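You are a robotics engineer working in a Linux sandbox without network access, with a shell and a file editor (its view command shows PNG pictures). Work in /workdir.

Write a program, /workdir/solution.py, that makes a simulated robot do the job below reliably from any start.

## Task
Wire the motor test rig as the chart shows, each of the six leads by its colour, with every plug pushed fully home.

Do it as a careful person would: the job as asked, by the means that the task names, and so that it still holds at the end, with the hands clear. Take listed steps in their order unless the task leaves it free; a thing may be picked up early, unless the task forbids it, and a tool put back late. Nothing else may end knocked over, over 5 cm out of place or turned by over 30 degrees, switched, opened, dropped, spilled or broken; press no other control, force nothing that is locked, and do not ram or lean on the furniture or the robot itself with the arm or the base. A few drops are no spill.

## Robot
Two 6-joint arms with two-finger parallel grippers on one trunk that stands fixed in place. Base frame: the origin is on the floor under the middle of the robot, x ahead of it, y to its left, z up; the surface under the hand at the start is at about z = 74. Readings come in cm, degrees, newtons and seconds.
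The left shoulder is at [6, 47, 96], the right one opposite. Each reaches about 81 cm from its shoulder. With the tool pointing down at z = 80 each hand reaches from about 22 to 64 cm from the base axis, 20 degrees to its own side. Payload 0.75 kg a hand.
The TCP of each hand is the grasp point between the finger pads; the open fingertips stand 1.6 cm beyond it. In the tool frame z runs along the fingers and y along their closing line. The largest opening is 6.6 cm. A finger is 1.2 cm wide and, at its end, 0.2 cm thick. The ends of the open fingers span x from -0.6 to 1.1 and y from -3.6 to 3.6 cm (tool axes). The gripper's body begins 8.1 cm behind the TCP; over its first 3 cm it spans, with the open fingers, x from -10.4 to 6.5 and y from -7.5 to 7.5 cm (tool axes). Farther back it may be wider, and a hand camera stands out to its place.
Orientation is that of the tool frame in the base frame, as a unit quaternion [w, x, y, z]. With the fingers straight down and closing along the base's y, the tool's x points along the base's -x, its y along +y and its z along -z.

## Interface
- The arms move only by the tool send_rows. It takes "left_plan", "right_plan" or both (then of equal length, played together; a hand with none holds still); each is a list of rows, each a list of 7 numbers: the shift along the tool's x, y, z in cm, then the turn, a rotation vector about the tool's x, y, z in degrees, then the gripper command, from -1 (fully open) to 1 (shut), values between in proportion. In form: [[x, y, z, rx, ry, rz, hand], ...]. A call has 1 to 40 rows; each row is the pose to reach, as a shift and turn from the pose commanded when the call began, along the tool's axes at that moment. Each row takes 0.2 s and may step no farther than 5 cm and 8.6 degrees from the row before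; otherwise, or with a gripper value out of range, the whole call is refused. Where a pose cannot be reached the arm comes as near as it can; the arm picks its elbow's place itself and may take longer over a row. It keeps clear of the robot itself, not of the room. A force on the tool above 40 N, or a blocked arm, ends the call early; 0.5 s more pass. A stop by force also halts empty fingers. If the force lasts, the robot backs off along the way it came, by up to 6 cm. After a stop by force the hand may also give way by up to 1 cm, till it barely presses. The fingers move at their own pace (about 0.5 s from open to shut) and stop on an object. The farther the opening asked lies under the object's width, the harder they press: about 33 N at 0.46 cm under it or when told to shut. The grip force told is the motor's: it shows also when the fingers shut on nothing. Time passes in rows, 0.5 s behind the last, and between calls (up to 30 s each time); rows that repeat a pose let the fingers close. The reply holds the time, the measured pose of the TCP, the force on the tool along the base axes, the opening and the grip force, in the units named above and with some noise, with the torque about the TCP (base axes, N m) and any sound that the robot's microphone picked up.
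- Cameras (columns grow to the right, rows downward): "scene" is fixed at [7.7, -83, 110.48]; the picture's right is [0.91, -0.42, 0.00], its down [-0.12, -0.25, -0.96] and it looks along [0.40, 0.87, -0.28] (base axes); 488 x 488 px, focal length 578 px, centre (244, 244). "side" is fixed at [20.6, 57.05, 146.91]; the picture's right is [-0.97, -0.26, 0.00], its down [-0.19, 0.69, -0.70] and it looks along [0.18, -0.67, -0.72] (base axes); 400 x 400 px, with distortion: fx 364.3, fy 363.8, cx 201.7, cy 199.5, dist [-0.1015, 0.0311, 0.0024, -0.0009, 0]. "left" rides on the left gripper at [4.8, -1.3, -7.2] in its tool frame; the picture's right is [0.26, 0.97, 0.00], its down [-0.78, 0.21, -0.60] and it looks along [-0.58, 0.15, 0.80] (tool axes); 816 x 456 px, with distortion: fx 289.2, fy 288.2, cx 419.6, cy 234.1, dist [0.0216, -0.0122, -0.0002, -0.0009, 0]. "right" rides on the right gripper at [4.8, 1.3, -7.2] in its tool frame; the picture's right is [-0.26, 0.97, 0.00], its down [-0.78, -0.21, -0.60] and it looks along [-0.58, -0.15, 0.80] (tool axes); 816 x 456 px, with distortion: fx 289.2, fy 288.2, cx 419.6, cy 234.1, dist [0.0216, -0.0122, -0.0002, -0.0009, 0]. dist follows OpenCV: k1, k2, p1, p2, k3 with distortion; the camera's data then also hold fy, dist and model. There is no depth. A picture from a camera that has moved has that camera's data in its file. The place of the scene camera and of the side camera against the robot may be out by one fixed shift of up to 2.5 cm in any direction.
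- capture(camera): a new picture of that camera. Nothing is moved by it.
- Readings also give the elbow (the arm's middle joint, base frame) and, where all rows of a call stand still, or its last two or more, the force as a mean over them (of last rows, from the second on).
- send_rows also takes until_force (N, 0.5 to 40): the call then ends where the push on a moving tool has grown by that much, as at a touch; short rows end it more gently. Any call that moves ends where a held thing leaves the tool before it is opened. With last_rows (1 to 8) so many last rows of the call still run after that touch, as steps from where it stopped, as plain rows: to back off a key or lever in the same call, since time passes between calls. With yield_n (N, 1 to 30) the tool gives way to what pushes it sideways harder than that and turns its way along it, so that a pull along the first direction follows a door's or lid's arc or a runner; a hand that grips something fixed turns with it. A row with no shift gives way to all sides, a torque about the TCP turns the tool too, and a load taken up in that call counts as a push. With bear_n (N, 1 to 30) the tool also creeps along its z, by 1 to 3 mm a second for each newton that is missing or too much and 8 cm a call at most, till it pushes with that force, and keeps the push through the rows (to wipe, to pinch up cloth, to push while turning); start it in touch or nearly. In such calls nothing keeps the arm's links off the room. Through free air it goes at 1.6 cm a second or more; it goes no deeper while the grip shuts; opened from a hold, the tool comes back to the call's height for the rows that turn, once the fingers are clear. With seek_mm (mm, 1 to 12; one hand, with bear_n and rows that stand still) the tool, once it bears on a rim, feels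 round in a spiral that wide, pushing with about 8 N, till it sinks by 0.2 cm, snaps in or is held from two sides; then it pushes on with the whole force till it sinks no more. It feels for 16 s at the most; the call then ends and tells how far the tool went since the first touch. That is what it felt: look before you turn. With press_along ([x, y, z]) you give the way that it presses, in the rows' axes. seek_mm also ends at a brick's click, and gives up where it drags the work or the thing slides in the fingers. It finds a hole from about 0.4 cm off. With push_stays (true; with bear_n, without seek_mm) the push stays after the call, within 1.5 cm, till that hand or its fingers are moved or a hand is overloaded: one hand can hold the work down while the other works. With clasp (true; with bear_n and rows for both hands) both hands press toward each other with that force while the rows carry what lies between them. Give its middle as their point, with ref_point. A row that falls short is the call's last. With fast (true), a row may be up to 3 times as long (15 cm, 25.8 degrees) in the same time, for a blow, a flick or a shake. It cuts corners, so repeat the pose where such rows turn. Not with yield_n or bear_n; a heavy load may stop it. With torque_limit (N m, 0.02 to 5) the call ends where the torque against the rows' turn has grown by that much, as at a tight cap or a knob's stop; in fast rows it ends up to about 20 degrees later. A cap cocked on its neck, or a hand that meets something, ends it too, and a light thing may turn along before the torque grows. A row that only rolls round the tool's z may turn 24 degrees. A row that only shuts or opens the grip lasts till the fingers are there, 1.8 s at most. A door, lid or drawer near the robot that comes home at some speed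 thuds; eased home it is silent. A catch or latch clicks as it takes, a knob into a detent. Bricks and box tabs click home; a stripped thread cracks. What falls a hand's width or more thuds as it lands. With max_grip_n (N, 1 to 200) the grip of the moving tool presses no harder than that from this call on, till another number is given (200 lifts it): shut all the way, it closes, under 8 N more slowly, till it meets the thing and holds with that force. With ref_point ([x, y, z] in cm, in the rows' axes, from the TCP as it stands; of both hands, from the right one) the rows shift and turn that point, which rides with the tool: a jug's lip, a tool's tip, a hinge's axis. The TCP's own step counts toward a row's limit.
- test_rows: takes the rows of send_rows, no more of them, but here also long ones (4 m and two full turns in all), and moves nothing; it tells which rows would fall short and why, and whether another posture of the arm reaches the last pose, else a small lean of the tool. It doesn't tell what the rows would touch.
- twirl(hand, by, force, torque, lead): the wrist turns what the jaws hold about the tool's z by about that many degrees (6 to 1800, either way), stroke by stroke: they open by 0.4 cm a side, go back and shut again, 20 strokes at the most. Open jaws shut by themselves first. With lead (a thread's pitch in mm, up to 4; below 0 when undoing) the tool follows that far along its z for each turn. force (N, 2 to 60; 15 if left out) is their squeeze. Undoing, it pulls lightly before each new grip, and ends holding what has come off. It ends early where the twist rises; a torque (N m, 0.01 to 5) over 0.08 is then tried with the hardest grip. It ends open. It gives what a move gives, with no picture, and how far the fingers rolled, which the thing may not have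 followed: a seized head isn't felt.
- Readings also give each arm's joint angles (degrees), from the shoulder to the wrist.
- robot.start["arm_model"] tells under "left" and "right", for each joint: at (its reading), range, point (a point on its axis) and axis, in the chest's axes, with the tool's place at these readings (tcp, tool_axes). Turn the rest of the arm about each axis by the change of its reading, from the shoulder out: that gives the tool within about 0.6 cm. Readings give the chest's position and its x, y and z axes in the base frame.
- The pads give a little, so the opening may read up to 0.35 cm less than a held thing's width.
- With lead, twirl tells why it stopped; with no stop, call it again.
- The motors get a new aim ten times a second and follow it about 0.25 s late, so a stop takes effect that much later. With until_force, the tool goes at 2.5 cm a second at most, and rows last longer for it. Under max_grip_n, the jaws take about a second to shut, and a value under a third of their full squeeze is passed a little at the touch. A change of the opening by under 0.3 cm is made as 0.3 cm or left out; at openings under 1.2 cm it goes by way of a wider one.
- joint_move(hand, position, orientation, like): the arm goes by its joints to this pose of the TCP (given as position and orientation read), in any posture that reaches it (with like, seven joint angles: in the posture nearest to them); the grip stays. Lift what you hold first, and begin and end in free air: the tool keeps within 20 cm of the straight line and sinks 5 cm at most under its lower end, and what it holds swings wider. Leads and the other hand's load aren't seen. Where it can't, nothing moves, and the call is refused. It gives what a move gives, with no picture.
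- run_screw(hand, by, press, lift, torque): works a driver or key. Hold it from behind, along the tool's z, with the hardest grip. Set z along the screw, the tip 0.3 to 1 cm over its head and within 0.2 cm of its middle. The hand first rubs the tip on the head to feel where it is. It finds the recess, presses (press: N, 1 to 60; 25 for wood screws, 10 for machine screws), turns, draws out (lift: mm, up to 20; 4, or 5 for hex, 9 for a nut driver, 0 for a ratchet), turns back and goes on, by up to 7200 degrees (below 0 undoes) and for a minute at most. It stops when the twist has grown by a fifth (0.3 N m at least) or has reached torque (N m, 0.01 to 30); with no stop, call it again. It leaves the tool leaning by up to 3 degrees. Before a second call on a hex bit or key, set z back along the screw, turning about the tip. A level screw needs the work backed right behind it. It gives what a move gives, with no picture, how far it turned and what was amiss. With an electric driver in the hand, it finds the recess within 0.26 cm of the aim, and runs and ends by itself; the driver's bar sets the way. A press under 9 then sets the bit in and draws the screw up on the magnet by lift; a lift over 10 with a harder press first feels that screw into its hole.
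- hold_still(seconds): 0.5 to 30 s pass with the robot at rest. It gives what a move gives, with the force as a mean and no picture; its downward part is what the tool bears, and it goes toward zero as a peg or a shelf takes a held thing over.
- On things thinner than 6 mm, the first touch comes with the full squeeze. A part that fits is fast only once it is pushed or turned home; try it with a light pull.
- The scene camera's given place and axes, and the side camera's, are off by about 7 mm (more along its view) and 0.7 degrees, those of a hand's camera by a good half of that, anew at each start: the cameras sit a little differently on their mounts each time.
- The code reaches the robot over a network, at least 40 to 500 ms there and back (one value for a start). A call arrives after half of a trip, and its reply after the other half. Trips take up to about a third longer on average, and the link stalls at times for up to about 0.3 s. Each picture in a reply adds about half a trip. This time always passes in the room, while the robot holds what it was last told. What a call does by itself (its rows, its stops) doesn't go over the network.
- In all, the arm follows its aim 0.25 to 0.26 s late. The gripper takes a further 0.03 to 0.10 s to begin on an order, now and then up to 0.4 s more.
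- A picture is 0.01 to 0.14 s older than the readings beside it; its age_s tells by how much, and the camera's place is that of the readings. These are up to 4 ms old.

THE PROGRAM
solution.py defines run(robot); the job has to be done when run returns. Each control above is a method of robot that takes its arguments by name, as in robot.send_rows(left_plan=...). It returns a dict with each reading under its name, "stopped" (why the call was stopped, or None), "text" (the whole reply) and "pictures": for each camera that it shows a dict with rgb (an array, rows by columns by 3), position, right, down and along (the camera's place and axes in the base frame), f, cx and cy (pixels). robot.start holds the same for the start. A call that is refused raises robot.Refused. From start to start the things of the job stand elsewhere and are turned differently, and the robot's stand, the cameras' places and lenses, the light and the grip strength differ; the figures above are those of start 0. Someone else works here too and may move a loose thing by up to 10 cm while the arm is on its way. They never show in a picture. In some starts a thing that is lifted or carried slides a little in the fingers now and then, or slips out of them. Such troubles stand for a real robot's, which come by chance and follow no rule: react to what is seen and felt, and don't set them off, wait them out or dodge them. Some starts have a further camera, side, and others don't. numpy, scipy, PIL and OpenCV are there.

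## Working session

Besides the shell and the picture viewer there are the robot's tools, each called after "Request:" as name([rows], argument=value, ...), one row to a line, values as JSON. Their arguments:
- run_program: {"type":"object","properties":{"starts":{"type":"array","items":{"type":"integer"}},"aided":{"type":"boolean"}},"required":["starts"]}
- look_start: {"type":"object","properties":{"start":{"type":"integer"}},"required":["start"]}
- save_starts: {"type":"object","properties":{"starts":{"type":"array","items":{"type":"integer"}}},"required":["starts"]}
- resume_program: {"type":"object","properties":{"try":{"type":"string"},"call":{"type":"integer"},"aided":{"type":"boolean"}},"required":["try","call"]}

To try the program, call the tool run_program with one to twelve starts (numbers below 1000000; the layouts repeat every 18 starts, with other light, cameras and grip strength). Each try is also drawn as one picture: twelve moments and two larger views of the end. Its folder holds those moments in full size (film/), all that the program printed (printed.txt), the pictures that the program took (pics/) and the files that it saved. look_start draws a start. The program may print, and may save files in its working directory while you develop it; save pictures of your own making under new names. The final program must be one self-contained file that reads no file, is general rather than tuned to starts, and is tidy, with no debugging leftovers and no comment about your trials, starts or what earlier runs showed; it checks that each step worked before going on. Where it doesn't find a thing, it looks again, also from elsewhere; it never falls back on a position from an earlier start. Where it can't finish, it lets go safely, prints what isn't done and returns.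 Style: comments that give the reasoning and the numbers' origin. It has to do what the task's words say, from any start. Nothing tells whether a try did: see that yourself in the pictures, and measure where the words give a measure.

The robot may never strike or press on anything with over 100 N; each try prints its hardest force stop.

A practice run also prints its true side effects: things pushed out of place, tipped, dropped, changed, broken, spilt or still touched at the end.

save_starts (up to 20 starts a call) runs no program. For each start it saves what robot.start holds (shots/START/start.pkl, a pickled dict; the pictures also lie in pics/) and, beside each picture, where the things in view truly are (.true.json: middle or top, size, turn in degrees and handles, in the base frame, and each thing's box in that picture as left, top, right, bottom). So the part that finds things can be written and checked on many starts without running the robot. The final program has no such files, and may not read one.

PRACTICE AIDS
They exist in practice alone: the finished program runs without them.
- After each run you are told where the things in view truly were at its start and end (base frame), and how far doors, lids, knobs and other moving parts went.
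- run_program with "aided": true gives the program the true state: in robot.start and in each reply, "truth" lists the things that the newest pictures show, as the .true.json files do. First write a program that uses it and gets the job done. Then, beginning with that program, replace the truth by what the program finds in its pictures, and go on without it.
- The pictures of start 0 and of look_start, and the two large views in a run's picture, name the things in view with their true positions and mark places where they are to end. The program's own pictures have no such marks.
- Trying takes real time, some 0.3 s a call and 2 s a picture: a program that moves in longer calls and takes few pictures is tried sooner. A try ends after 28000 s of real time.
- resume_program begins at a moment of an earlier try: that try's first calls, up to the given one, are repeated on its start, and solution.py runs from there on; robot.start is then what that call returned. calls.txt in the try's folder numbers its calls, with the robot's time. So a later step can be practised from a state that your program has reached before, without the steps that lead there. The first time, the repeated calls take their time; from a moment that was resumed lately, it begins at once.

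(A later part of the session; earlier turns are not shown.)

```bash
cd /workdir/dev/src; cat 40_hand.py 45_models.py 50_motion.py 55_survey.py
```

```text
# ------------------------------------------------------------------ the hand and its calibration

# The finger on the +y side in the tool's frame, with the jaws shut (measured from the hand camera's pictures).
# These hulls cover it generously and tell what it hides: the wedge, the round knuckle and the root.
FINGER = [
    Solid([(-0.14, 0, 1.66), (0.87, 0, 1.68), (-0.14, 0.2, 1.66), (0.85, 0.2, 1.68), (-2.96, 0.78, -6),
           (2.0, 0.6, -4.2), (2.06, 2.9, -4.5), (-2.4, 3.2, -6)], look=None),
    rod(1, [(0.62, 1.15), (3.5, 1.15)], (1.75, 0, -4.95), look=None),
    box((-3.0, 2.0), (0.78, 3.9), (-8.0, -5.6), look=None),
]
# The three straight edges that always stand out against the background: front, tip and back.
FINGER_EDGES = np.array([[(-0.22, 0.016, 1.41), (-2.31, 0.597, -4.25)],
                         [(-0.09, -0.008, 1.65), (0.81, 0.003, 1.675)],
                         [(0.854, 0.245, 1.57), (1.344, 1.32, -0.89)]])


def finger_edges(view):
    shift = [0, view.gap / 2, 0]
    return [Solid((edge + shift) * [1, side, 1]) for edge in FINGER_EDGES for side in (1, -1)]


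def calibrate_mount(arm, views):
    """Finds where the camera sits on the tool from the fingers' edges; tells whether they were found."""
    for view in views:
        view.camera = arm.given_mount
    # The stated error of a hand camera is about 4 mm and 0.4 degrees, up to 40 pixels at the fingers.
    starts = [pose([x, y, 0]) for x in (-0.4, 0, 0.4) for y in (-0.5, 0, 0.5)]
    fits = [fit_model(views, finger_edges, start, [0.5, 0.5, 0.5, 0.6, 0.6, 0.6], (16, 10, 6, 3, 2),
                      prior=np.eye(4), fingers=False, step=1.0) for start in starts]
    best = max(fits, key=lambda fit: fit.share)
    arm.mount = arm.seen_mount = inv(best.frame) @ arm.given_mount
    for view in views:
        view.refresh()
    return best.share > 0.6


def keypoints(view):
    """Directions (in the camera's axes) and descriptors of the distinct spots outside the fingers."""
    if view.spots is None:
        grey = cv2.cvtColor(view.rgb, cv2.COLOR_RGB2GRAY)
        grey = (255 * (grey / 255) ** 0.7).astype(np.uint8)
        found, described = cv2.SIFT_create(1500, contrastThreshold=0.025).detectAndCompute(grey, None)
        # SIFT doubles the picture first, which shifts its results by a quarter pixel.
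        pixels = np.array([spot.pt for spot in found]).reshape(-1, 2) - 0.25
        described = np.zeros((0, 128), np.float32) if described is None else described
        free = view.shows(view.camera[:3, 3] + 30 * view.rays(pixels), 0.25)
        view.spots = ((pixels[free] - view.centre) / view.focal,
                      np.sqrt(described[free] / (described[free].sum(1, keepdims=True) + 1e-9)))
    return view.spots


def matched_spots(first, second):
    """The spots that two pictures share, checked for being consistent with some camera motion."""
    if second not in first.matches:
        (here, looks), (there, others) = keypoints(first), keypoints(second)
        first.matches[second] = np.zeros((0, 4))
        if min(len(here), len(there)) >= 15:
            likeness = looks @ others.T
            top = np.argsort(-likeness, axis=1)[:, :2]
            nearest, runner_up = (2 - 2 * np.take_along_axis(likeness, top, 1)).T
            mutual = likeness.argmax(0)[top[:, 0]] == np.arange(len(here))
            pairs = np.c_[here, there[top[:, 0]]][mutual & (nearest < 0.75 ** 2 * runner_up)]
            if len(pairs) >= 15:
                _, good = cv2.findEssentialMat(pairs[:, :2], pairs[:, 2:], np.eye(3), cv2.RANSAC, 0.999,
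                                               1 / first.focal[0])
                if good is not None and good.sum() >= 12:
                    first.matches[second] = pairs[good[:, 0] > 0]
    return first.matches[second]


def calibrate_joints(arms, views):
    """Finds the joint offsets under which the rays to matched spots meet; gives the median miss in pixels."""
    pairs = [(i, j, matched_spots(views[i], views[j])) for i, j in itertools.combinations(range(len(views)), 2)
             if 3 < norm(views[i].camera[:3, 3] - views[j].camera[:3, 3]) < 32]
    pairs = [(i, j, spots[::len(spots) // 60 + 1]) for i, j, spots in pairs if len(spots)]
    if len(pairs) < len(views):
        return np.inf
    first, second = (np.concatenate([np.full(len(pair[2]), pair[k]) for pair in pairs]) for k in (0, 1))
    spots = np.vstack([pair[2] for pair in pairs])
    here, there = np.c_[spots[:, :2], np.ones(len(spots))], np.c_[spots[:, 2:], np.ones(len(spots))]
    # The wrist's offsets reach several degrees; the mount is known from the fingers to about 0.4 mm and 0.2 degrees.
    sigma = np.tile([1.5, 1.5, 1.5, 5, 5, 5, 0.02, 0.02, 0.03, 0.1, 0.1, 0.1], len(arms))

    def misses(values):
        for arm, own in zip(arms, (values * sigma).reshape(-1, 12)):
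            arm.offsets, arm.mount = own[:6], pose(own[6:9], rot(own[9:])) @ arm.seen_mount
        for view in views:
            view.refresh()
        cameras = np.array([view.camera for view in views])
        axes_a, axes_b = cameras[first, :3, :3], cameras[second, :3, :3]
        ray_a, ray_b = np.einsum("nij,nj->ni", axes_a, here), np.einsum("nij,nj->ni", axes_b, there)
        base = cameras[second, :3, 3] - cameras[first, :3, 3]
        plane_a, plane_b = np.cross(base, ray_a), np.cross(base, ray_b)
        slopes = np.c_[np.einsum("ni,nij->nj", plane_a, axes_b[:, :, :2]),
                       np.einsum("ni,nij->nj", plane_b, axes_a[:, :, :2])]
        return views[0].focal[0] * (plane_a * ray_b).sum(1) / norm(slopes, axis=1)

    values = np.concatenate([np.r_[arm.offsets, np.zeros(6)] for arm in arms]) / sigma
    for tolerance in (30, 20, 10, 6, 4, 2, 1, 1, 0.6, 0.6, 0.6):
        miss = misses(values)
        slope = np.array([(misses(values + 1e-3 * step) - miss) / 1e-3 for step in np.eye(len(values))]).T
        # Each spot enters many pairs, so a single match is trusted to only four times the tolerance.
        weight = 1 / (1 + (miss / tolerance) ** 2) ** 2 / (4 * tolerance) ** 2
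        values = values - np.linalg.solve(slope.T @ (weight[:, None] * slope) + np.eye(len(values)),
                                          slope.T @ (weight * miss) + values)
    return float(np.median(np.abs(misses(values))))
# ------------------------------------------------------------------ the things of the job
# All sizes were measured by fitting these shapes to calibrated pictures.

BODY = 2.6      # length of a plug's body; a plug's frame lies in the body's front face, with x towards the tip
RELIEF = 1.0    # length of the strain relief behind the body
SOCKET_HEIGHT = 3.9


class Lead(NamedTuple):
    name: str
    look: tuple     # how its colour stands out
    contrast: float  # how far, as the logarithm of a ratio of colours; about two thirds of what is usual
    body: tuple     # half the width and half the height of a plug's body
    tip: tuple      # length and radius of a pin, or length, half width and half height of a tongue
    port: float     # its socket on the driver, to the left of the driver's middle
    device: str     # the unit that it goes to

    def solids(self):
        (wide, high), (length, *section) = self.body, self.tip
        # The metal tips mirror their surroundings, so their edges count for less.
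        if len(section) == 1:
            tip = rod(0, [(-0.1, section[0]), (length - 0.05, section[0])], weight=0.5)
        else:
            tip = box((-0.1, length), (-section[0], section[0]), (-section[1], section[1]), 0.02)
        return [box((0.02 - BODY, -0.01), (-wide, wide), (-high, high), 0.21, look=self.look), tip,
                rod(0, [(0.05 - BODY, 0.42), (-BODY - RELIEF, 0.27)], look=self.look),
                rod(0, [(0.05 - BODY - RELIEF, 0.2), (-BODY - RELIEF - 1, 0.2)], look=None)]


# The chart: each colour, its socket on the driver and the unit at its other end.
LEADS = [
    Lead("red", (0.6, -0.3, -0.3, 0, 0), 0.6, (0.84, 0.59), (0.8, 0.59, 0.25), 9.0, "X motor"),
    Lead("green", (-0.7, 1.0, -0.3, 0, 0), 0.25, (0.84, 0.59), (0.8, 0.59, 0.25), 5.4, "Y motor"),
    Lead("blue", (-0.6, -0.1, 0.7, 0, 0), 0.35, (0.84, 0.59), (0.8, 0.59, 0.25), 1.8, "Z motor"),
    Lead("yellow", (0.3, 0.3, -0.6, 0, 0), 0.7, (0.64, 0.64), (1.4, 0.17), -1.8, "probe"),
    Lead("white", LIGHT, 0.3, (0.84, 0.59), (0.9, 0.6, 0.225), -5.4, "jog unit"),
    Lead("black", DARK, 0.55, (0.64, 0.64), (0.9, 0.26), -9.0, "supply"),
]


def casing(depth, half_width, height, radius):
    """A unit's box and the tab by which it is screwed down; the frame lies at the foot of its front, x inward."""
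    return [box((0, depth), (-half_width, half_width), (0, height), radius), box((-1.6, 0.1), (-1.2, 1.2), (0, 0.17))]


def mouth(y, *size, x=0.0, look=LINE):
    """A socket's rim: round, with one size, or oblong, with two. It is what is aimed at, so it counts threefold."""
    if len(size) == 1:
        return rod(0, [(x, size[0])], (0, y, SOCKET_HEIGHT), look=look, weight=3)
    return box((x, x), (y - size[0], y + size[0]), (SOCKET_HEIGHT - size[1], SOCKET_HEIGHT + size[1]), look=look, weight=3)


MOTOR = casing(5.5, 2.73, 2.54, 0.15) + [
    box((-0.045, 1.35), (-1.2, 1.2), (2.54, 5.05), 0.08, look=LIGHT), mouth(0, 0.685, 0.322, x=-0.045, look=DARK),
    box((1.85, 5.34), (-2.05, 2.05), (2.54, 7.38), 0.2)]
UNITS = {
    "Y motor": MOTOR, "X motor": MOTOR, "Z motor": MOTOR,
    "driver": casing(8.9, 11.42, 7.3, 0.15) + [mouth(y, 0.7, 0.34) for y in (9.0, 5.4, 1.8)]
    + [mouth(-1.8, 0.25), mouth(-5.4, 0.7, 0.32), mouth(-9.0, 0.354)],
    "probe": casing(5.0, 2.46, 6.85, 0.25) + [mouth(0, 0.26), rod(2, [(7.68, 1.69), (8.27, 1.69)], (2.55, 0, 0))],
    "jog unit": casing(8.0, 3.49, 6.93, 0.24) + [mouth(0, 0.7, 0.32), rod(2, [(6.93, 2.72), (7.66, 2.72)], (4.05, 0, 0)),
                                                 rod(2, [(7.66, 2.11), (8.68, 2.11)], (4.05, 0, 0))],
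    "supply": casing(9.8, 3.92, 6.87, 0.2) + [mouth(0, 0.35)],
}
# Where each unit stands along the row, to the left of the driver's middle.
ROW = {"Y motor": 33.5, "X motor": 25.5, "Z motor": 17.5, "driver": 0, "probe": -17, "jog unit": -25.5, "supply": -35.5}
# ------------------------------------------------------------------ moving an arm

# The pushes with which a plug is tried, in newtons; the joints' friction adds up to ten more to the reading.
FORCES = (14, 20, 26, 32)


class Link:
    """The robot, its latest readings, which both arms share, and how many snaps have been heard."""

    def __init__(self, robot):
        self.robot, self.reply, self.snaps = robot, robot.start, 0


class Arm(Kinematics):
    """Moves the true tool, as against the read one, to poses in the base frame.

    Friction makes each joint trail its command by about PLAY degrees in the way it last moved, around a
    sag that gravity sets. The command is put ahead by that much, and the sag is learnt from each move.
    """

    PLAY = np.array([0.1, 0.78, 0.4, 0.3, 0.25, 0.2])
    STIFFNESS = np.array([57, 200, 260, 44, 70, 9])  # N m per radian, measured against the fixed rig

    def __init__(self, hand, link):
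        super().__init__(hand, link.reply)
        self.link, self.grip, self.astray = link, -1.0, False
        self.command = read_pose(link.reply, hand)
        self.sag = np.array([0, 0.4, -0.1, 0.2, 0.1, 0])

    @property
    def joints(self):
        return self.inverse(read_pose(self.link.reply, self.hand))

    @property
    def tool(self):
        return self.forward(self.joints + self.offsets)

    @property
    def gap(self):
        return self.link.reply[self.hand + "_finger_gap"]

    def look(self):
        return self.view(self.link.robot.capture(camera=self.hand)["pictures"][self.hand], self.gap)

    def send(self, commands, grip):
        """Plays commanded poses as rows, split so that no step is longer than a row may be; tells whether all ran."""
        steps, link = [], self.link
        for before, after in zip([self.command] + commands, commands):
            twist = between(before, after)
            parts = int(max(norm(twist[:3]) / 4.8, norm(twist[3:]) / 8.2)) + 1
            steps += [nudged(before, twist * (k + 1) / parts) for k in range(parts)]
        for first in range(0, len(steps), 40):
            rows = [[*map(float, between(self.command, step)), float(grip)] for step in steps[first:first + 40]]
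            link.reply = link.robot.send_rows(**{self.hand + "_plan": rows})
            link.snaps += "snap" in str(link.reply.get("heard"))
            self.command, self.grip = steps[first + len(rows) - 1], grip
            if link.reply["stopped"]:
                note("  STOP", link.robot.n, link.reply["stopped"][:200])
                self.command = reached = read_pose(link.reply, self.hand)
                if "row's line" in link.reply["stopped"]:
                    self.command = min(steps, key=lambda step: norm(step[:3, 3] - reached[:3, 3]))
                return False
        return True

    def move(self, *targets, gap=None, stride=3.5, rest=0, free=True):
        """Goes through the poses on straight lines; tells whether it got there without a stop.

        Nothing is learnt from a move that is not free, as it may end on the table.
        """
        joints, commands = self.joints, []
        lead, travel = wrapped(self.inverse(self.command) - joints).clip(-2, 2), np.zeros(6)
        for before, after in zip([self.tool, *targets], targets):
            twist = between(before, after)
            parts = int(max(norm(twist[:3]) / stride, norm(twist[3:]) / 7)) + 1
            for k in range(parts):
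                step = wrapped(self.inverse(nudged(before, twist * (k + 1) / parts)) - self.offsets - joints)
                travel = np.where(step * travel > 0, travel + step, step)
                # A joint that has hardly anywhere to go keeps the lead that it has.
                lead = lead + (np.abs(travel) / 0.15).clip(0, 1) * (np.sign(step) * self.PLAY - self.sag - lead)
                joints = joints + step
                commands.append(self.forward(joints + lead))
        arrived = self.send(commands + commands[-1:] * rest, self.grip if gap is None else 1 - gap / 3.3)
        miss = wrapped(self.joints - joints)
        if arrived and free:
            off = between(targets[-1], self.tool)
            self.astray = norm(off[:3]) > 1.5 or norm(off[3:]) > 2.2
            if self.astray: note("  MISS", self.link.robot.n, off, miss)
            self.sag = (self.sag + np.where(np.abs(travel) > 0.15, 0.5, 0) * miss.clip(-1, 1)).clip(-1.5, 1.5)
        return arrived

    def restate(self):
        """Gives the commanded pose outright; rows are relative to it, and it shifts where the arm cannot follow."""
        x, y, z, w = Rotation.from_matrix(self.command[:3, :3]).as_quat().tolist()
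        posture = np.insert(self.inverse(self.command), 2, 0)  # the readings list a seventh joint, which is fixed
        with contextlib.suppress(self.link.robot.Refused):
            self.link.reply = self.link.robot.joint_move(hand=self.hand, position=self.command[:3, 3].tolist(),
                                                         orientation=[w, x, y, z], like=posture.tolist())
        note("  RESTATE", between(self.command, read_pose(self.link.reply, self.hand)), self.link.reply["text"][-200:].split("chest")[-1])

    def swing(self, start, end):
        """Poses on a straight line between two, turned so that the wrist's joints move evenly and it stays bent."""
        first, last = self.inverse(start), self.inverse(end)
        tools = []
        for share in np.linspace(0, 1, 2 + int(np.abs(last - first).max() / 12))[1:]:
            position, joints = start[:3, 3] + share * (end - start)[:3, 3], first + share * (last - first)
            for _ in range(4):
                tool = pose(position, self.forward(joints)[:3, :3])
                joints[:3] += 0.5 * (self.inverse(tool) - joints)[:3]
            tools.append(tool)
        return tools[:-1] + [end]

    def lean(self, point, force):
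        """How far each joint's command must lie ahead for a point that rides with the tool to exert a force."""
        joints = self.joints + self.offsets
        here = apply(self.forward(joints), point)
        levers = np.array([apply(self.forward(joints + step), point) - here for step in 0.1 * np.eye(6)]) / np.radians(0.1)
        return np.degrees(levers @ force / 100 / self.STIFFNESS)

    def set_gap(self, gap):
        self.send([self.command], 1 - gap / 3.3)


class Rail:
    """Moves a point that rides with the tool along the x axis of the frame home; depths count from its origin.

    held is the frame in the tool that is to lie parallel to home, and the point lies length ahead in it.
    The commands depend on the wanted depth and force alone, so the arm repeats a stroke to within 0.3 mm,
    and what one stroke misses by can be taken off the next.
    """

    def __init__(self, arm, home, held, length=0.0):
        self.arm, self.home, self.held, self.length = arm, home, held, length
        self.trim = np.zeros(3)
        self.rate = wrapped(arm.inverse(self.tool(0)) - arm.inverse(self.tool(-1)))  # of each joint, in degrees per cm

    @property
    def tip(self):
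        return apply(inv(self.home) @ self.arm.tool @ self.held, [self.length, 0, 0])

    def tool(self, depth, aside=(0, 0)):
        return self.home @ pose(self.trim + [depth - self.length, *aside]) @ inv(self.held)

    def command(self, depth, way=1, force=0.0):
        """The commanded pose that brings the tip to a depth, going in (way 1) or out (-1), and presses there."""
        arm = self.arm
        # A joint that the stroke hardly moves would stick anywhere within its play, so it is given a run-up.
        run_up = (0.4 * arm.PLAY + 0.15 - np.abs(self.rate)).clip(0) * max(0, -0.15 - depth)
        lead = np.copysign(1, self.rate) * (way * arm.PLAY - run_up) - arm.sag
        along, across = (arm.lean(self.held[:3, 3], self.home[:3, k]) for k in (0, 1))
        # The arm counts as blocked once the soft waist trails by about 7.5 degrees. What would need more
        # than 6.9 is pushed straight away from the shoulder instead, and the socket's wall takes the rest.
        excess = force * along[0] - np.clip(force * along[0], -6.9, 6.9)
        lean = force * along - (excess and excess / across[0]) * across
        return arm.forward(arm.inverse(self.tool(depth)) - arm.offsets + lead + lean)

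    def line_up(self, aside, within):
        """Repeats the last of the approach until it ends just short of depth 0, this far off the axis."""
        for gain in (0.9, 0.6, 0.5, 0.5, 0):
            back = [self.command(depth, -1) for depth in (-0.9, -1.5, -1.5)]
            if not self.arm.send(back + [self.command(depth) for depth in np.linspace(-1.4, -0.15, 6)], self.arm.grip):
                return False
            miss = self.tip - [-0.15, *aside]
            note("    stroke", miss, "trim", self.trim)
            # In free air a stroke misses by 6 mm at most; by more, it has met something.
            if (np.abs(miss) < within).all() or norm(miss) > 0.8:
                break
            self.trim -= gain * miss
        return norm(miss) < 0.5 and norm(miss[1:]) < 0.25

    def press(self, depth, forces=(0, 0, 0, 0, 0)):
        """Goes on to a depth in four rows and stays there, with a force for each row; tells whether all ran."""
        depths = np.interp(range(len(forces)), (0, 3), (min(self.tip[0] + 0.2, depth), depth))
        done = self.arm.send([self.command(at, 1, force) for at, force in zip(depths, forces)], self.arm.grip)
        note("    press" if self.length else "    lower", int(max(forces)), between(self.home, self.arm.tool @ self.held @ pose([self.length, 0, 0])), self.arm.link.reply[self.arm.hand + "_wrist_force"], self.arm.link.reply.get("heard") or "", self.arm.link.robot.n)
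        return done

    def push_home(self, forces=FORCES):
        """Presses a held plug ever harder while its tip is in the socket; tells whether it was heard to snap in."""
        link, snaps = self.arm.link, self.arm.link.snaps
        if self.tip[0] < 0.3:
            self.press(0.55, (0, 2.7, 5.3, 8, 8))
        for force in forces:
            # The force is taken off within the call, as the robot may shift the command of an arm left straining.
            self.press(self.length + 0.1, np.interp(range(11), (0, 3, 7, 10), (8, force, force, 0)))
            # Against the face, the give of arm and pads alone reads as up to half a centimetre of depth.
            # Well beyond the tip's length, it is the plug that gives way in the fingers.
            if link.snaps > snaps or not 0.5 < self.tip[0] < self.length + 0.35:
                break
        return link.snaps > snaps

    def withdraw(self):
        """Draws the tip out, with a light pull if need be; tells whether it came."""
        for depth in (-1.5, -3.0):
            self.arm.send([self.command(at, -1) for at in np.linspace(self.tip[0], depth, 4)], self.arm.grip)
            note("    withdraw", self.tip)
            if self.tip[0] < 0.1:
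                return True
        self.press(self.tip[0])
        return False
# ------------------------------------------------------------------ the first look round

def tool_pose(position, heading=0.0, pitch=0.0, roll=0.0):
    """The tool with its fingers down, closing across the heading, and swung forward by the pitch."""
    return pose(position, rot([0, 0, heading]) @ rot([roll, 0, 0]) @ rot([0, -pitch, 0]) @ np.diag([-1.0, 1, -1]))


def parked(arm):
    return tool_pose([30, 40 * arm.side, 100], 0, -10)


# Place, heading, pitch, roll and opening of the left hand, mirrored for the right one. They stay well
# above the leads and short of the rig, and bend every joint both ways so that its offset shows.
SURVEY = [
    (35, 38, 90, 0, -15, 0, 1.3), (36, 30, 88, -30, 0, 0, 3.6), (41, 38, 85, 10, 15, 0, 6.6),
    (34, 30, 94, 20, 5, 8, 6.6), (41, 26, 84, 15, 30, -8, 6.6), (33, 18, 93, 0, -15, 0, 6.6),
    (40, 16, 88, -30, 20, 10, 6.6), (41, 10, 84, 20, 35, 0, 6.6), (34, 6, 92, -10, 0, -10, 6.6),
    (40, 2, 84, 5, 38, 0, 6.6), (37, -2, 87, -25, 25, 0, 6.6),
]


def look_round(arm, shift):
    views = []
    for x, y, z, heading, pitch, roll, gap in SURVEY:
        arm.move(pose(shift) @ tool_pose([x, y * arm.side, z], heading * arm.side, pitch, roll * arm.side), gap=gap, rest=2)
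        views.append(arm.look())
    arm.move(parked(arm))
    return views
```

```bash
cd /workdir/dev/src; cat 60_find.py 70_plan.py
```

```text
# ------------------------------------------------------------------ finding the rig and the plugs

CELL = 0.2    # the side of a cell in maps of the table
STRIDE = 0.5  # the step in which a cable is followed


def map_points(low, high, height):
    """The points of a level map between two corners, indexed by x and y."""
    x, y = (np.arange(a, b, CELL) for a, b in zip(low, high))
    return np.stack(np.meshgrid(x, y, [height], indexing="ij"), -1)[:, :, 0]


def shades(view, points, blocked=None):
    """A picture laid on a map, as the logarithm of each colour over the table's, and how much each cell counts."""
    flat = points.reshape(-1, 3)
    rays = flat - view.camera[:3, 3]
    seen = (unit(rays)[:, 2] < -0.3) & (norm(rays, axis=1) < 50) & view.inside(view.project(flat))
    seen[seen] = view.shows(flat[seen])
    seen = seen.reshape(points.shape[:2]) & (True if blocked is None else ~blocked)
    colours = view.colours(view.project(flat).reshape(*seen.shape, 2))
    if seen.sum() < 400:
        return 0 * colours, 0.0 * seen
    colours[~seen] = table = np.median(colours[seen], axis=0)
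    if blocked is not None:
        # With the rig left out, most of any 7 cm square is bare table, which evens out the shadows.
        table = cv2.medianBlur(colours.astype(np.uint8), 35)
    steepness = (-rays[:, 2] / norm(rays, axis=1) ** 2).reshape(seen.shape)
    return np.log((colours + 8) / (table + 8.0)), seen * steepness ** 2


def turned_template(shape, reach, heading):
    """Samples a function of a thing's own x and y on map cells, with the thing turned to the heading."""
    x, y = np.meshgrid(*[np.arange(-int(r / CELL), int(r / CELL) + 1) * CELL for r in reach], indexing="ij")
    cosine, sine = np.cos(np.radians(heading)), np.sin(np.radians(heading))
    kernel = shape(cosine * x + sine * y, cosine * y - sine * x)
    return (kernel / np.abs(kernel[kernel > 0]).sum()).astype(np.float32)


def rig_template(x, y):
    """Positive just inside the units' fronts and negative on the table before and between them."""
    inside = sum(np.abs(y - place) < UNITS[name][0].points[:, 1].max() for name, place in ROW.items()) * (x > 0)
    band = (np.abs(x) < 2) & (y > -43) & (y < 40)
    return band * (inside - inside[band].mean())


def find_rig(views):
    """The frame of each unit, from where the row stands dark against the table; None if it is not seen."""
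    points = map_points((38, -75), (72, 65), TABLE)
    laid = [shades(view, points) for view in views]
    dark = sum(weight * (-shade.min(2) / 0.5).clip(0, 1) for shade, weight in laid) / (sum(w for _, w in laid) + 1e-9)
    headings = np.arange(-12, 12.1, 0.75)
    scores = np.array([cv2.filter2D(dark.astype(np.float32), -1, turned_template(rig_template, (12, 44), heading),
                                    borderType=cv2.BORDER_CONSTANT) for heading in headings])
    turn, *cell = np.unravel_index(scores.argmax(), scores.shape)
    if scores.max() < 0.3:
        return None
    row = flat_pose(points[tuple(cell)], headings[turn])
    whole = [Solid(part.points + [0, place, 0], part.radius, part.look) for name, place in ROW.items()
             for part in UNITS[name]]
    fit = fit_model(views[::2], whole, row, [1, 1, 0.5, 0.5, 0.5, 2], (10, 6, 4, 3), step=1.5)
    return {name: fit.frame @ pose([0, place, 0]) for name, place in ROW.items()} if fit.share > 0.3 else None


def placed(solids, frame):
    """The same parts in the frame's parent, where they only hide things."""
    return [Solid(apply(frame, part.points), part.radius, None) for part in solids]


def likeness(shade, lead):
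    """From 0 to 1: whether the colours that are strong in the lead stand above those that are weak in it."""
    look = np.array(lead.look[:3])
    strong = shade[..., look > 0].min(-1) if (look > 0).any() else 0
    weak = shade[..., look < 0].max(-1) if (look < 0).any() else 0
    lead_over = (strong - weak).astype(np.float32)
    # Measured against the strongest spot within a centimetre, which keeps a thing apart from its own shadow.
    peak = np.maximum(cv2.dilate(cv2.blur(lead_over, (2, 2)), np.ones((11, 11))), lead.contrast)
    return ((lead_over / peak - 0.5) / 0.3).clip(0, 1)


class TableMap:
    """Where each lead's colour lies on the table in front of the rig, as some pictures show it."""

    def __init__(self, views, row, hiders):
        self.views, self.level = views, row[2, 3]
        sides = [view.camera[1, 3] for view in views]
        self.points = map_points((row[0, 3] - 34, min(sides) - 24), (row[0, 3] + 4, max(sides) + 24), self.level + 0.7)
        flat, total, self.weight = self.points.reshape(-1, 3), 0, 1e-12
        for view in views:
            eye = view.camera[:3, 3]
            ground = eye + (flat - eye) * (eye[2] - self.level) / (eye[2] - flat[:, 2:])
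            depth, along = apply(inv(row), ground)[:, :2].T
            # The table's free part ends 33 cm before the row and 50 cm to either side of the driver.
            blocked = (depth > -0.3) | (depth < -33) | (np.abs(along) > 50)
            near = ~blocked & (depth > -7)
            for part in hiders:
                blocked[near] |= part.hides(eye, ground[near], 0.3)
            shade, weight = shades(view, self.points, blocked.reshape(self.points.shape[:2]))
            # Contact shadows pass for the black lead; only what is darker still counts as being in the way.
            darkest = ((-shade.max(2) - 0.65) / 0.25).clip(0, 1)
            total = total + weight * np.array([likeness(shade, lead) for lead in LEADS] + [darkest])
            self.weight = self.weight + weight
        *colours, darkest = (total / self.weight).astype(np.float32)
        self.colour = dict(zip(LEADS, colours))
        self.solid = {lead: np.minimum(darkest, colour) if lead.look == DARK else colour
                      for lead, colour in self.colour.items()}

    def at(self, layer, points):
        cells = (points[..., :2] - self.points[0, 0, :2]) / CELL
        return map_coordinates(layer, np.moveaxis(cells, -1, 0), order=1)

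    def covered(self, frame, x, y, leads=LEADS, unseen=0.0):
        """How many square cm of a rectangle in a level frame the leads cover."""
        points = apply(frame, map_points((x[0], y[0]), (x[1] + 1e-6, y[1] + 1e-6), 0))
        taken = np.max([self.at(self.solid[lead], points) for lead in leads], axis=0)
        return np.where(self.at(self.weight, points) > 1e-9, taken, unseen).sum() * CELL ** 2

    def trace(self, lead, plug, most=34):
        """Follows the cable back from a plug; gives level frames along it, STRIDE apart and facing the plug."""
        frames = [flat_pose(apply(plug, [-BODY - RELIEF / 2, 0, 0]), heading_of(plug))]
        probe = np.array([[(-back, side, 0) for back in np.arange(0.3, 1.6, 0.2)] for side in (0, 0.45, -0.45)])
        seen = 1
        # Where other leads hide it, the cable is taken to run straight on for up to 2.5 cm.
        while len(frames) < min(most, seen + 6):
            turned = [frames[-1] @ flat_pose((0, 0, 0), turn) for turn in (0, 4, -4, 8, -8, 13, -13, 19, -19, 26, -26)]
            match = [self.at(self.colour[lead], apply(frame, probe)).mean(1) @ [1, -0.4, -0.4] for frame in turned]
            frames.append(turned[np.argmax(match) if max(match) > 0.25 else 0] @ pose([-STRIDE, 0, 0]))
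            seen = len(frames) if max(match) > 0.25 else seen
        return frames[:seen]

    def pieces(self, lead):
        """Level frames along a lead's cable, about a centimetre apart, wherever it lies straight and by itself."""
        def shape(x, y):
            return (np.abs(x) < 1.5) * (1.0 * (np.abs(y) < 0.15) - 0.5 * (np.abs(np.abs(y) - 0.7) < 0.25))

        headings = np.arange(-82.5, 90, 15)
        scores = np.array([cv2.filter2D(self.colour[lead], -1, turned_template(shape, (2, 2), heading),
                                        borderType=cv2.BORDER_CONSTANT) for heading in headings])
        while scores.max() > 0.5:
            turn, *cell = np.unravel_index(scores.argmax(), scores.shape)
            yield flat_pose(self.points[tuple(cell)], headings[turn])
            scores[:, norm(self.points - self.points[tuple(cell)], axis=2) < 1] = 0

    def plugs(self, lead, most=2):
        """The fits of the loose plugs of a lead, best first."""
        def shape(x, y):
            body = (np.abs(x) < BODY / 2) & (np.abs(y) < lead.body[0])
            tail = (x <= -BODY / 2) & (x > -BODY / 2 - 2) & (np.abs(y) < 0.3)
            rim = (np.abs(x) < BODY / 2 + 0.3) & (np.abs(y) < lead.body[0] + 0.3) | (x < 0) & (np.abs(y) < 0.6)
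            around = (x > -BODY / 2 - 2) & (x < BODY / 2 + 1.2) & (np.abs(y) < lead.body[0] + 0.9) & ~rim
            return body * (0.3 + np.abs(y) / lead.body[0]) + 0.6 * tail - 0.4 * around

        headings = np.arange(0, 360, 15)
        scores = np.array([cv2.filter2D(self.colour[lead], -1, turned_template(shape, (3.6, 3.6), heading),
                                        borderType=cv2.BORDER_CONSTANT) for heading in headings])
        found = []
        for _ in range(most + 2):
            turn, *cell = np.unravel_index(scores.argmax(), scores.shape)
            if scores.max() < 0.3:
                break
            middle = self.points[tuple(cell)] - [0, 0, 0.1]
            fit = self.fit_plug(lead, middle, headings[turn])
            if fit.share > 0.5 and all(norm(middle_of(fit.frame) - middle_of(other.frame)) > 1.1 for other in found):
                found.append(fit)
            if sum(fit.share > 0.68 for fit in found) >= most:
                break
            scores[:, norm(self.points - middle, axis=2) < 1.5] = 0
        return sorted(found, key=lambda fit: -fit.share)[:most]

    def fit_plug(self, lead, middle, heading):
        """Tries a plug pointing either way and lying flat, askew or on its side."""
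        views = [view for view in self.views if view.shows(middle + [(0.8, 0, 0), (-0.8, 0, 0)], 0.4).all()]
        views = sorted(views, key=lambda view: norm(view.camera[:3, 3] - middle))
        views = [view for view in views if view.arm is views[0].arm][:3]
        if not views:
            return Fit(np.eye(4), 0.0, 0)
        reach = 0.4 * views[0].focal[0] / norm(views[0].camera[:3, 3] - middle)
        solids, fits = lead.solids(), []
        for roll in (0, 30, -30, 60, -60, 90) if len(lead.tip) == 3 else (0, 45):
            rest = lead.body[0] * abs(np.sin(np.radians(roll))) + lead.body[1] * np.cos(np.radians(roll))
            for turn in (0, 180):
                start = pose([*middle[:2], self.level + min(rest, 0.9)], rot([0, 0, heading + turn]) @ rot([roll, 0, 0]))
                fit = fit_model(views, solids, start @ pose([BODY / 2, 0, 0]), [0.6, 0.6, 0.2, 8, 4, 12],
                                (max(reach, 6), max(0.6 * reach, 4), 3, 2, 2))
                # Tip and strain relief look much alike; it is the cable that tells which end is the back.
                fits.append(fit._replace(share=fit.share - 0.15 * (len(self.trace(lead, fit.frame, 5)) < 4)))
            if max(fit.share for fit in fits) > 0.62:
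                break
        best = max(fits, key=lambda fit: fit.share * min(1, fit.count / 40))
        return best._replace(frame=uprighted(best.frame, lead))


def roll_of(plug):
    return np.degrees(np.arctan2(plug[2, 1], plug[2, 2]))


def dip_of(plug):
    """How far a plug points downward; a bend in its cable may hold it tilted by 20 degrees."""
    return np.degrees(np.arcsin(-plug[2, 0]))


def on_its_side(plug, lead):
    return len(lead.tip) == 3 and abs(roll_of(plug)) > 50


def uprighted(plug, lead):
    """Of the frames that show the same shape, the one that is rolled least."""
    period = 180 if len(lead.tip) == 3 else 90
    return plug @ pose(rotation=rot([-period * np.round(roll_of(plug) / period), 0, 0]))


def middle_of(plug):
    return apply(plug, [-BODY / 2, 0, 0])
# ------------------------------------------------------------------ planning

# The gripper's body with the camera, from the robot's description.
PALM = box((-10.4, 7.0), (-7.5, 7.5), (-12, -8.1), look=None)
# The pads are 1.5 cm long where they meet a plug; this is their extent with a millimetre to spare.
PAD = (-0.85, 0.85)
# How far the jaws may be turned against a plug, which gains reach.
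SKEWS = (0, 12, -12, 24, -24)
# So many square cm of other leads at the fingertips are taken for noise; a cable across them makes 0.7 or more.
SAFE = 0.12
# Held farther back than this, on 5 cm of cable, a plug dangles too freely to be laid down at a chosen place.
DANGLING = BODY + RELIEF + 5
# Fingertips this far above the table pass over a cable, and still hold a plug well enough to move it aside.
SKIM = 0.55


class Socket(NamedTuple):
    lead: Lead
    unit: str

    def frame(self, units):
        """Where the plug's frame lies once it is home."""
        if self.unit == "driver":
            return units[self.unit] @ pose([0, self.lead.port, SOCKET_HEIGHT])
        return units[self.unit] @ pose([-0.045 if UNITS[self.unit] is MOTOR else 0, 0, SOCKET_HEIGHT])


SOCKETS = [Socket(lead, name) for lead in LEADS for name in ("driver", lead.device)]


@functools.cache
def fingertips(pitch):
    """The tool in a level frame that lies between the pads, at the height of their lowest corner."""
    axes = tool_pose((0, 0, 0), 0, pitch)[:3, :3]
    lowest = min((axes @ [x, 0, 1.67])[2] for x in (-0.14, 0.86))
    return pose([-(axes @ [0.35, 0, 1.2])[0], 0, -lowest], axes)


def hold(pitch, back=1.45, skew=0.0):
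    """The tool in a plug's frame, with the fingertips 4 mm below its axis and that far behind its front."""
    return flat_pose([-back, 0, -0.4], skew) @ fingertips(pitch)


def width_at(lead, skew):
    """Half the opening that a plug takes up between pads 1.5 cm long that are turned against it."""
    return lead.body[0] / np.cos(np.radians(skew)) + 0.75 * np.tan(np.radians(abs(skew)))


def raised(frame, by):
    return pose([0, 0, by]) @ frame


def lookout(tool):
    """Behind and above a pose at a socket and tipped down, so that a held plug is seen against the table."""
    return pose(tool[:3, 3] + [-10, 0, 2.5], tool[:3, :3] @ rot([0, 15, 0]))


def within_reach(arm, tool, care=1.0):
    """Whether the arm gets there short of being straight, and clear of the wrist's singular posture.

    Plans are made with full care, which leaves room for things to turn out a little differently.
    """
    joints, spare = arm.inverse(tool), care * np.array([12, 4, 4, 12, 12, 12])  # the wrist's readings may be far off
    return (arm.slack(tool) > 1.8 * care and joints[4] > 16 * care and abs(joints[3]) < 110
            and (joints > arm.limits[:, 0] + spare).all() and (joints < arm.limits[:, 1] - spare).all())


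def clear_of_rig(tool, row, gap):
    """Whether the hand stays before the units or above them, and short of the chart behind them."""
    edge = np.linspace(FINGER_EDGES[0, 0], FINGER_EDGES[0, 1], 8)
    finger = np.vstack([edge, FINGER[0].points, FINGER[2].points]) + [0, gap / 2, 0]
< truncated lines 284-318 >
...ody, with a wide opening."""
        if self.by_body:
            spare_lost = width_at(self.lead, self.skew) + 0.5 - self.opening / 2
            return 40 * self.risk + 4 * abs(self.back - 1.45) + abs(self.skew) / 5 + 10 * spare_lost + 5 * self.skims
        return 40 * self.risk + 1 + self.back


class Way(NamedTuple):
    """Takes a plug to a socket or to a spot on the table; with neither, it is only drawn back."""
    cost: float
    grasp: Grasp
    arm: Arm
    pitch: float
    socket: Socket = None
    spot: np.ndarray = None


class Bench:
    """What is known of the rig and the leads, and what can be done with them."""

    def __init__(self, arms, units):
        self.arms, self.units, self.row = arms, units, units["driver"]
        self.table = self.row[2, 3] - 0.05  # the casings' rounded feet make the fit end this much too high
        self.loose, self.plugged, self.map = {}, set(), None
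        self.failed_grasps, self.chance = [], np.random.default_rng(0)
        self.setbacks = Counter()  # how many attempts on each lead have failed in a row
        self.moves = Counter()     # how often each lead has been moved aside since a plug of it went in
        self.dips = Counter()  # how far the plug of a lead that was last seen from close by points downward

    def open_sockets(self, lead):
        return [socket for socket in SOCKETS if socket.lead is lead and socket not in self.plugged]

    def plugged_parts(self, but=None):
        return [part for socket in SOCKETS if socket in self.plugged and socket != but
                for part in placed(socket.lead.solids(), socket.frame(self.units))]

    def chart(self, views):
        tabs = [part for name, frame in self.units.items() for part in placed(UNITS[name][1:2], frame)]
        self.map = TableMap(views, raised(self.row, -0.05), tabs + self.plugged_parts())

    def doubt(self, lead):
        """A random extra cost that grows with the failures, so that the next attempt is a different one."""
        return 3 * self.chance.random() * (self.setbacks[lead] + 0.5 * self.moves[lead])

    def overhung(self, place, half_width, length=4.0):
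        """Whether a plug in its socket, or the first length of its cable, hangs over a place on the table."""
        offsets = [apply(inv(socket.frame(self.units)), place) for socket in self.plugged]
        return any(depth > -BODY - RELIEF - length and abs(along) < half_width + 0.3 for depth, along, _ in offsets)

    def risk(self, lead, site, half_opening):
        """How many square cm of other leads lie under or between the fingertips; they count double where they hang."""
        outer = half_opening + 0.35  # a fingertip is 2 mm thick
        if self.overhung(site[:3, 3], outer):
            return np.inf  # pressing down there would lever a plug out of its socket
        area = self.map.covered(site, PAD, (-outer, outer), [other for other in LEADS if other is not lead])
        return area * (2 if self.overhung(site[:3, 3], 6, 7.5) else 1)

    def grasps(self, lead, plug):
        middle, others = middle_of(plug), [other for other in LEADS if other is not lead]
        # Level whatever the plug's roll, as the jaws square it up, and 2 mm above the table.
        level = flat_pose([*middle[:2], max(self.table + 0.2, middle[2] - 0.6)], heading_of(plug))
        places = [(back, skew, level @ flat_pose([BODY / 2 - back, 0, 0], skew), width_at(lead, skew), spare)
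                  for back in (1.45, 1.0, 2.0) for skew in SKEWS for spare in (0.5, 0.3)]
        # The cable is only 4 mm thick, so for it the fingertips go down on to the table.
        places += [(BODY + RELIEF / 2 + k * STRIDE, 0, raised(frame, self.table - frame[2, 3]), 0.4 if k < 2 else 0.2, 0.45)
                   for k, frame in enumerate(self.map.trace(lead, plug)) if k]
        under_sockets = apply(inv(self.row), plug[:3, 3])[0] > -BODY - RELIEF - lead.tip[0]
        for back, skew, site, half, spare in places:
            risk = self.risk(lead, site, half + spare)
            risk += sum(self.map.covered(site, PAD, sorted(side * (half + np.array([0.5, spare + 0.35]))), [lead])
                        for side in (1, -1))
            crossed = min(self.map.covered(level, (BODY / 2 - back, BODY / 2 + lead.tip[0] + 0.4), sides, others)
                          for sides in ((0.9, 1.5), (-1.5, -0.9))) > 0.1
            draw = min(back, BODY + RELIEF) + lead.tip[0] + 0.5 if crossed or under_sockets and back > BODY else 0
            grasps = [Grasp(lead, plug, back, skew, site, 2 * (half + spare), risk, draw)]
            if back < BODY and not self.overhung(site[:3, 3], 6, 7.5):
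                # Only a cable that runs over the plug, or over another cable, lies high enough to be caught.
                on_top = self.map.covered(site, PAD, (0.3 - lead.body[0], lead.body[0] - 0.3), others)
                grasps.append(grasps[0]._replace(site=raised(site, SKIM - 0.2), risk=0.15 * risk + 2 * on_top, skims=True))
            yield from (self.discounted(grasp) for grasp in grasps if grasp.risk < 1.5)

    def discounted(self, grasp):
        """The grasp with its risk raised for each time that much the same one has failed."""
        failures = sum(abs(failed.back - grasp.back) < 0.3 and failed.skims == grasp.skims
                       and norm((failed.plug - grasp.plug)[:3, 3]) < 1 for failed in self.failed_grasps)
        return grasp._replace(risk=grasp.risk + 0.3 * failures)

    def can_reach(self, arm, tool, gap):
        taken = np.array([apply(socket.frame(self.units), [-back, 0, 0]) for socket in self.plugged
                          for back in (0.7, 2, 3.3)]).reshape(-1, 3)
        return (within_reach(arm, tool) and within_reach(arm, raised(tool, 8)) and clear_of_rig(tool, self.row, gap)
                and not touches(tool, gap, taken, 0.8))

    def can_take(self, grasp, arm, pitch):
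        tool = grasp.site @ fingertips(pitch)
        return self.can_reach(arm, tool, grasp.opening) and within_reach(arm, grasp.drawn @ tool, care=0.7)

    def rolled(self, way, site, plug):
        """The site rolled with a plug as far as there is room; level jaws would lock on the body's diagonal."""
        for roll in roll_of(plug) * np.array([0.9, 0.75, 0.6, 0.45]):
            axis = raised(site, middle_of(plug)[2] - site[2, 3]) @ pose(rotation=rot([roll, 0, 0]))
            # The lower fingertip may go down as far as the table.
            room = axis[2, 3] - self.table - (way.grasp.opening / 2 + 0.2) * abs(axis[2, 1])
            leaning = axis @ pose([0, 0, -min(0.4, room / axis[2, 2])])
            tool = leaning @ fingertips(way.pitch)
            if self.can_reach(way.arm, tool, way.grasp.opening) and apply(tool, PALM.points)[:, 2].min() > self.table:
                return leaning
        return site

    def takers(self, grasp):
        """The (arm, pitch) with which a grasp can be made, the handiest first."""
        pitches = (20, 10, 30, 0, 40) if grasp.by_body else (10, 0, 20, 30, 40)
        return [(arm, pitch) for pitch in pitches for arm in self.arms if self.can_take(grasp, arm, pitch)]

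    def givers(self, socket, back=1.45):
        """The (cost, arm, pitch) with which to take a plug so that it can enter a socket.

        A nearly straight arm is hard to aim. For a plug that lies tilted, the hand is tilted with it.
        """
        home = socket.frame(self.units)
        tools = [(arm, pitch, home @ hold(pitch, back)) for arm in self.arms for pitch in range(10, 50, 5)]
        return [(abs(pitch - 30) / 5 + max(0, 8 - arm.slack(tool)), arm, pitch - self.dips[socket.lead])
                for arm, pitch, tool in tools if within_reach(arm, tool) and within_reach(arm, lookout(tool))
                and clear_of_rig(home @ hold(pitch, back - 0.2), self.row, 2.7)]

    def direct(self, grasps, socket):
        """The best way for a plug straight to a socket, or None."""
        grasps = [grasp for grasp in grasps if grasp.by_body and not grasp.skims and not on_its_side(grasp.plug, grasp.lead)]
        givers = {back: self.givers(socket, back) for back in {grasp.back for grasp in grasps}}
        # A cable caught beside the plug would be carried on to the rig, so here the risk counts double.
        ways = [Way(cost + grasp.cost + 40 * grasp.risk + self.doubt(socket.lead), grasp, arm, pitch, socket)
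                for grasp in grasps for cost, arm, pitch in givers[grasp.back]]
        return next((way for way in sorted(ways, key=lambda way: way.cost) if self.can_take(*way[1:4])), None)

    def spots(self, plug, socket):
        """Places on the table from which a plug could go straight to a socket, as (cost, frame), the best first."""
        lead, givers, goal = socket.lead, self.givers(socket)[::-2], socket.frame(self.units)[:3, 3]
        anchors = [other.frame(self.units) for other in self.plugged if other.lead is lead]
        far_end = (anchors + [other for other in self.loose[lead] if other is not plug] + [plug])[0]
        far_along = apply(inv(self.row), far_end[:3, 3])[1]

        def prospect(frame):
            """What the grasp would cost that takes the plug on from there, 25 at most."""
            best = 25
            for skew in SKEWS:
                site = frame @ flat_pose([-1.45, 0, -0.4], skew)
                if abs(skew) / 5 < best and any(self.can_reach(arm, site @ fingertips(pitch), 3.3) for _, arm, pitch in givers):
                    best = min(best, abs(skew) / 5 + 40 * self.risk(lead, site, width_at(lead, skew) + 0.4))
            return best

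        spots = []
        for depth, along in itertools.product(np.arange(-6, -20, -1.5), np.arange(-42, 42.1, 1.0)):
            # Let go, a plug splays out about half as much again as the line from the bottom of its cable's loop,
            # which lies some 27 cm before the row.
            heading = 1.45 * np.degrees(np.arctan2((along - far_along) / 2, depth + 27))
            spot = self.row @ flat_pose([depth, along, lead.body[1]], np.clip(heading, -90, 90))
            # The cable is 37 cm long between its plugs and needs some of that for its bends.
            taut = any(norm((spot - anchor)[:3] @ [-BODY - RELIEF, 0, 0, 1]) > 33.3 for anchor in anchors)
            if taut or norm(spot[:3, 3] - goal) > 24 or prospect(spot) == 25:
                continue
            cost = norm(spot[:3, 3] - plug[:3, 3]) + 0.25 * norm(spot[:3, 3] - goal) + self.doubt(lead)
            cost += 5 * self.map.covered(spot, (-BODY - 1, 1), (-1.5, 1.5), unseen=0.15)
            cost += self.map.covered(spot, (-BODY - 3, 2.5), (-3, 3), unseen=0.15)
            # It may spring back or aside by most of a centimetre, and turn by 12 degrees.
            cost += 0.5 * sum(prospect(spot @ flat_pose([back, side, 0], turn))
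                              for back, side, turn in ((0, 0.7, 12), (0, -0.7, -12), (-0.8, 0.4, -8), (-0.8, -0.4, 8)))
            spots.append((cost, spot))
        return sorted(spots, key=lambda pair: pair[0])

    def staging(self, grasps, socket):
        """The best way for a plug to a spot from which it can go on to the socket, or None."""
        grasps = sorted((grasp for grasp in grasps if grasp.back < DANGLING), key=lambda grasp: grasp.cost)
        spots = grasps and self.spots(grasps[0].plug, socket)
        # The more often it has been moved to no avail, the more readily a cramped grasp is risked instead.
        ways = (Way(8 + 5 * self.moves[socket.lead] + cost / 5 + grasp.cost, grasp, arm, pitch, spot=spot) for grasp in grasps
                for (cost, spot), (arm, pitch) in itertools.product(spots, self.takers(grasp))
                if self.can_reach(arm, spot @ hold(pitch, grasp.back), grasp.opening))
        return next(ways, None)

    def tug(self, grasps):
        """The best way to draw a plug out into the open by its cable, or None."""
        grasps = [grasp._replace(draw=7, opening=grasp.opening + 0.3) for grasp in grasps if not grasp.by_body]
        ways = [Way(30 + 40 * grasp.risk + grasp.back / 4 + self.doubt(grasp.lead), grasp, *taker)
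                for grasp in grasps for taker in self.takers(grasp)[:1]]
        return min(ways, key=lambda way: way.cost, default=None)

    def haul(self, lead, near=None):
        """The best way to fetch out a plug that is hidden or out of reach, by any piece of its cable, or None."""
        anchors = [socket.frame(self.units)[:3, 3] for socket in self.plugged if socket.lead is lead]
        ways = []
        for site in self.map.pieces(lead):
            site = raised(site, self.table - site[2, 3])
            place = site[:3, 3]
            if near is not None and norm(place - near) > 3:
                continue
            # Swung round towards straight before its plugged end, the cable cannot become any tauter.
            spans = [norm(place - anchor) for anchor in anchors]
            goal = anchors[0] - min(spans[0], 16) * self.row[:3, 0] if anchors else place - 10 * self.row[:3, 0]
            back = (place - goal)[:2]
            skew = heading_of(site) - np.degrees(np.arctan2(back[1], back[0]))
            grasp = self.discounted(Grasp(lead, site, DANGLING, skew, site, 1.6, self.risk(lead, site, 0.8), min(8, norm(back))))
            if min(spans, default=12) >= 12 and grasp.draw > 4 and grasp.risk < 1:
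                cost = 40 + 40 * grasp.risk - apply(inv(self.row), place)[0] - grasp.draw + self.doubt(lead)
                ways += [Way(cost, grasp, *taker) for taker in self.takers(grasp)[:1]]
        return min(ways, key=lambda way: way.cost, default=None)

    def pairs(self, lead):
        """The loose plugs of a lead with their sockets: the left one goes left, so that the cable does not cross itself."""
        ahead = self.row[:3, 0] + sum(plug[:3, 0] for plug in self.loose[lead])
        plugs = sorted(self.loose[lead], key=lambda plug: np.cross(ahead, middle_of(plug))[2])
        sockets = sorted(self.open_sockets(lead), key=lambda socket: socket.frame(self.units)[1, 3])
        if len(plugs) == 1:
            sockets.sort(key=lambda socket: norm((socket.frame(self.units) - plugs[0])[:3, 3]))
        return zip(plugs, sockets)

    def next_way(self, lead):
        """What to do next with a lead, or None: a plug goes straight into its socket if that is safe."""
        choices = [(list(self.grasps(lead, plug)), socket) for plug, socket in self.pairs(lead)]
        ways = [self.direct(grasps, socket) for grasps, socket in choices]
        if any(way and way.grasp.risk < SAFE for way in ways):
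            ways = [way for way in ways if way and way.grasp.risk < SAFE]
        else:
            ways += [way for grasps, socket in choices for way in (self.staging(grasps, socket), self.tug(grasps))]
        # Moving one plug tends to push the other one forward, so the one nearer the rig goes first.
        return min(filter(None, ways), key=lambda way: way.cost - 0.6 * apply(inv(self.row), way.grasp.plug[:3, 3])[0],
                   default=None)
```

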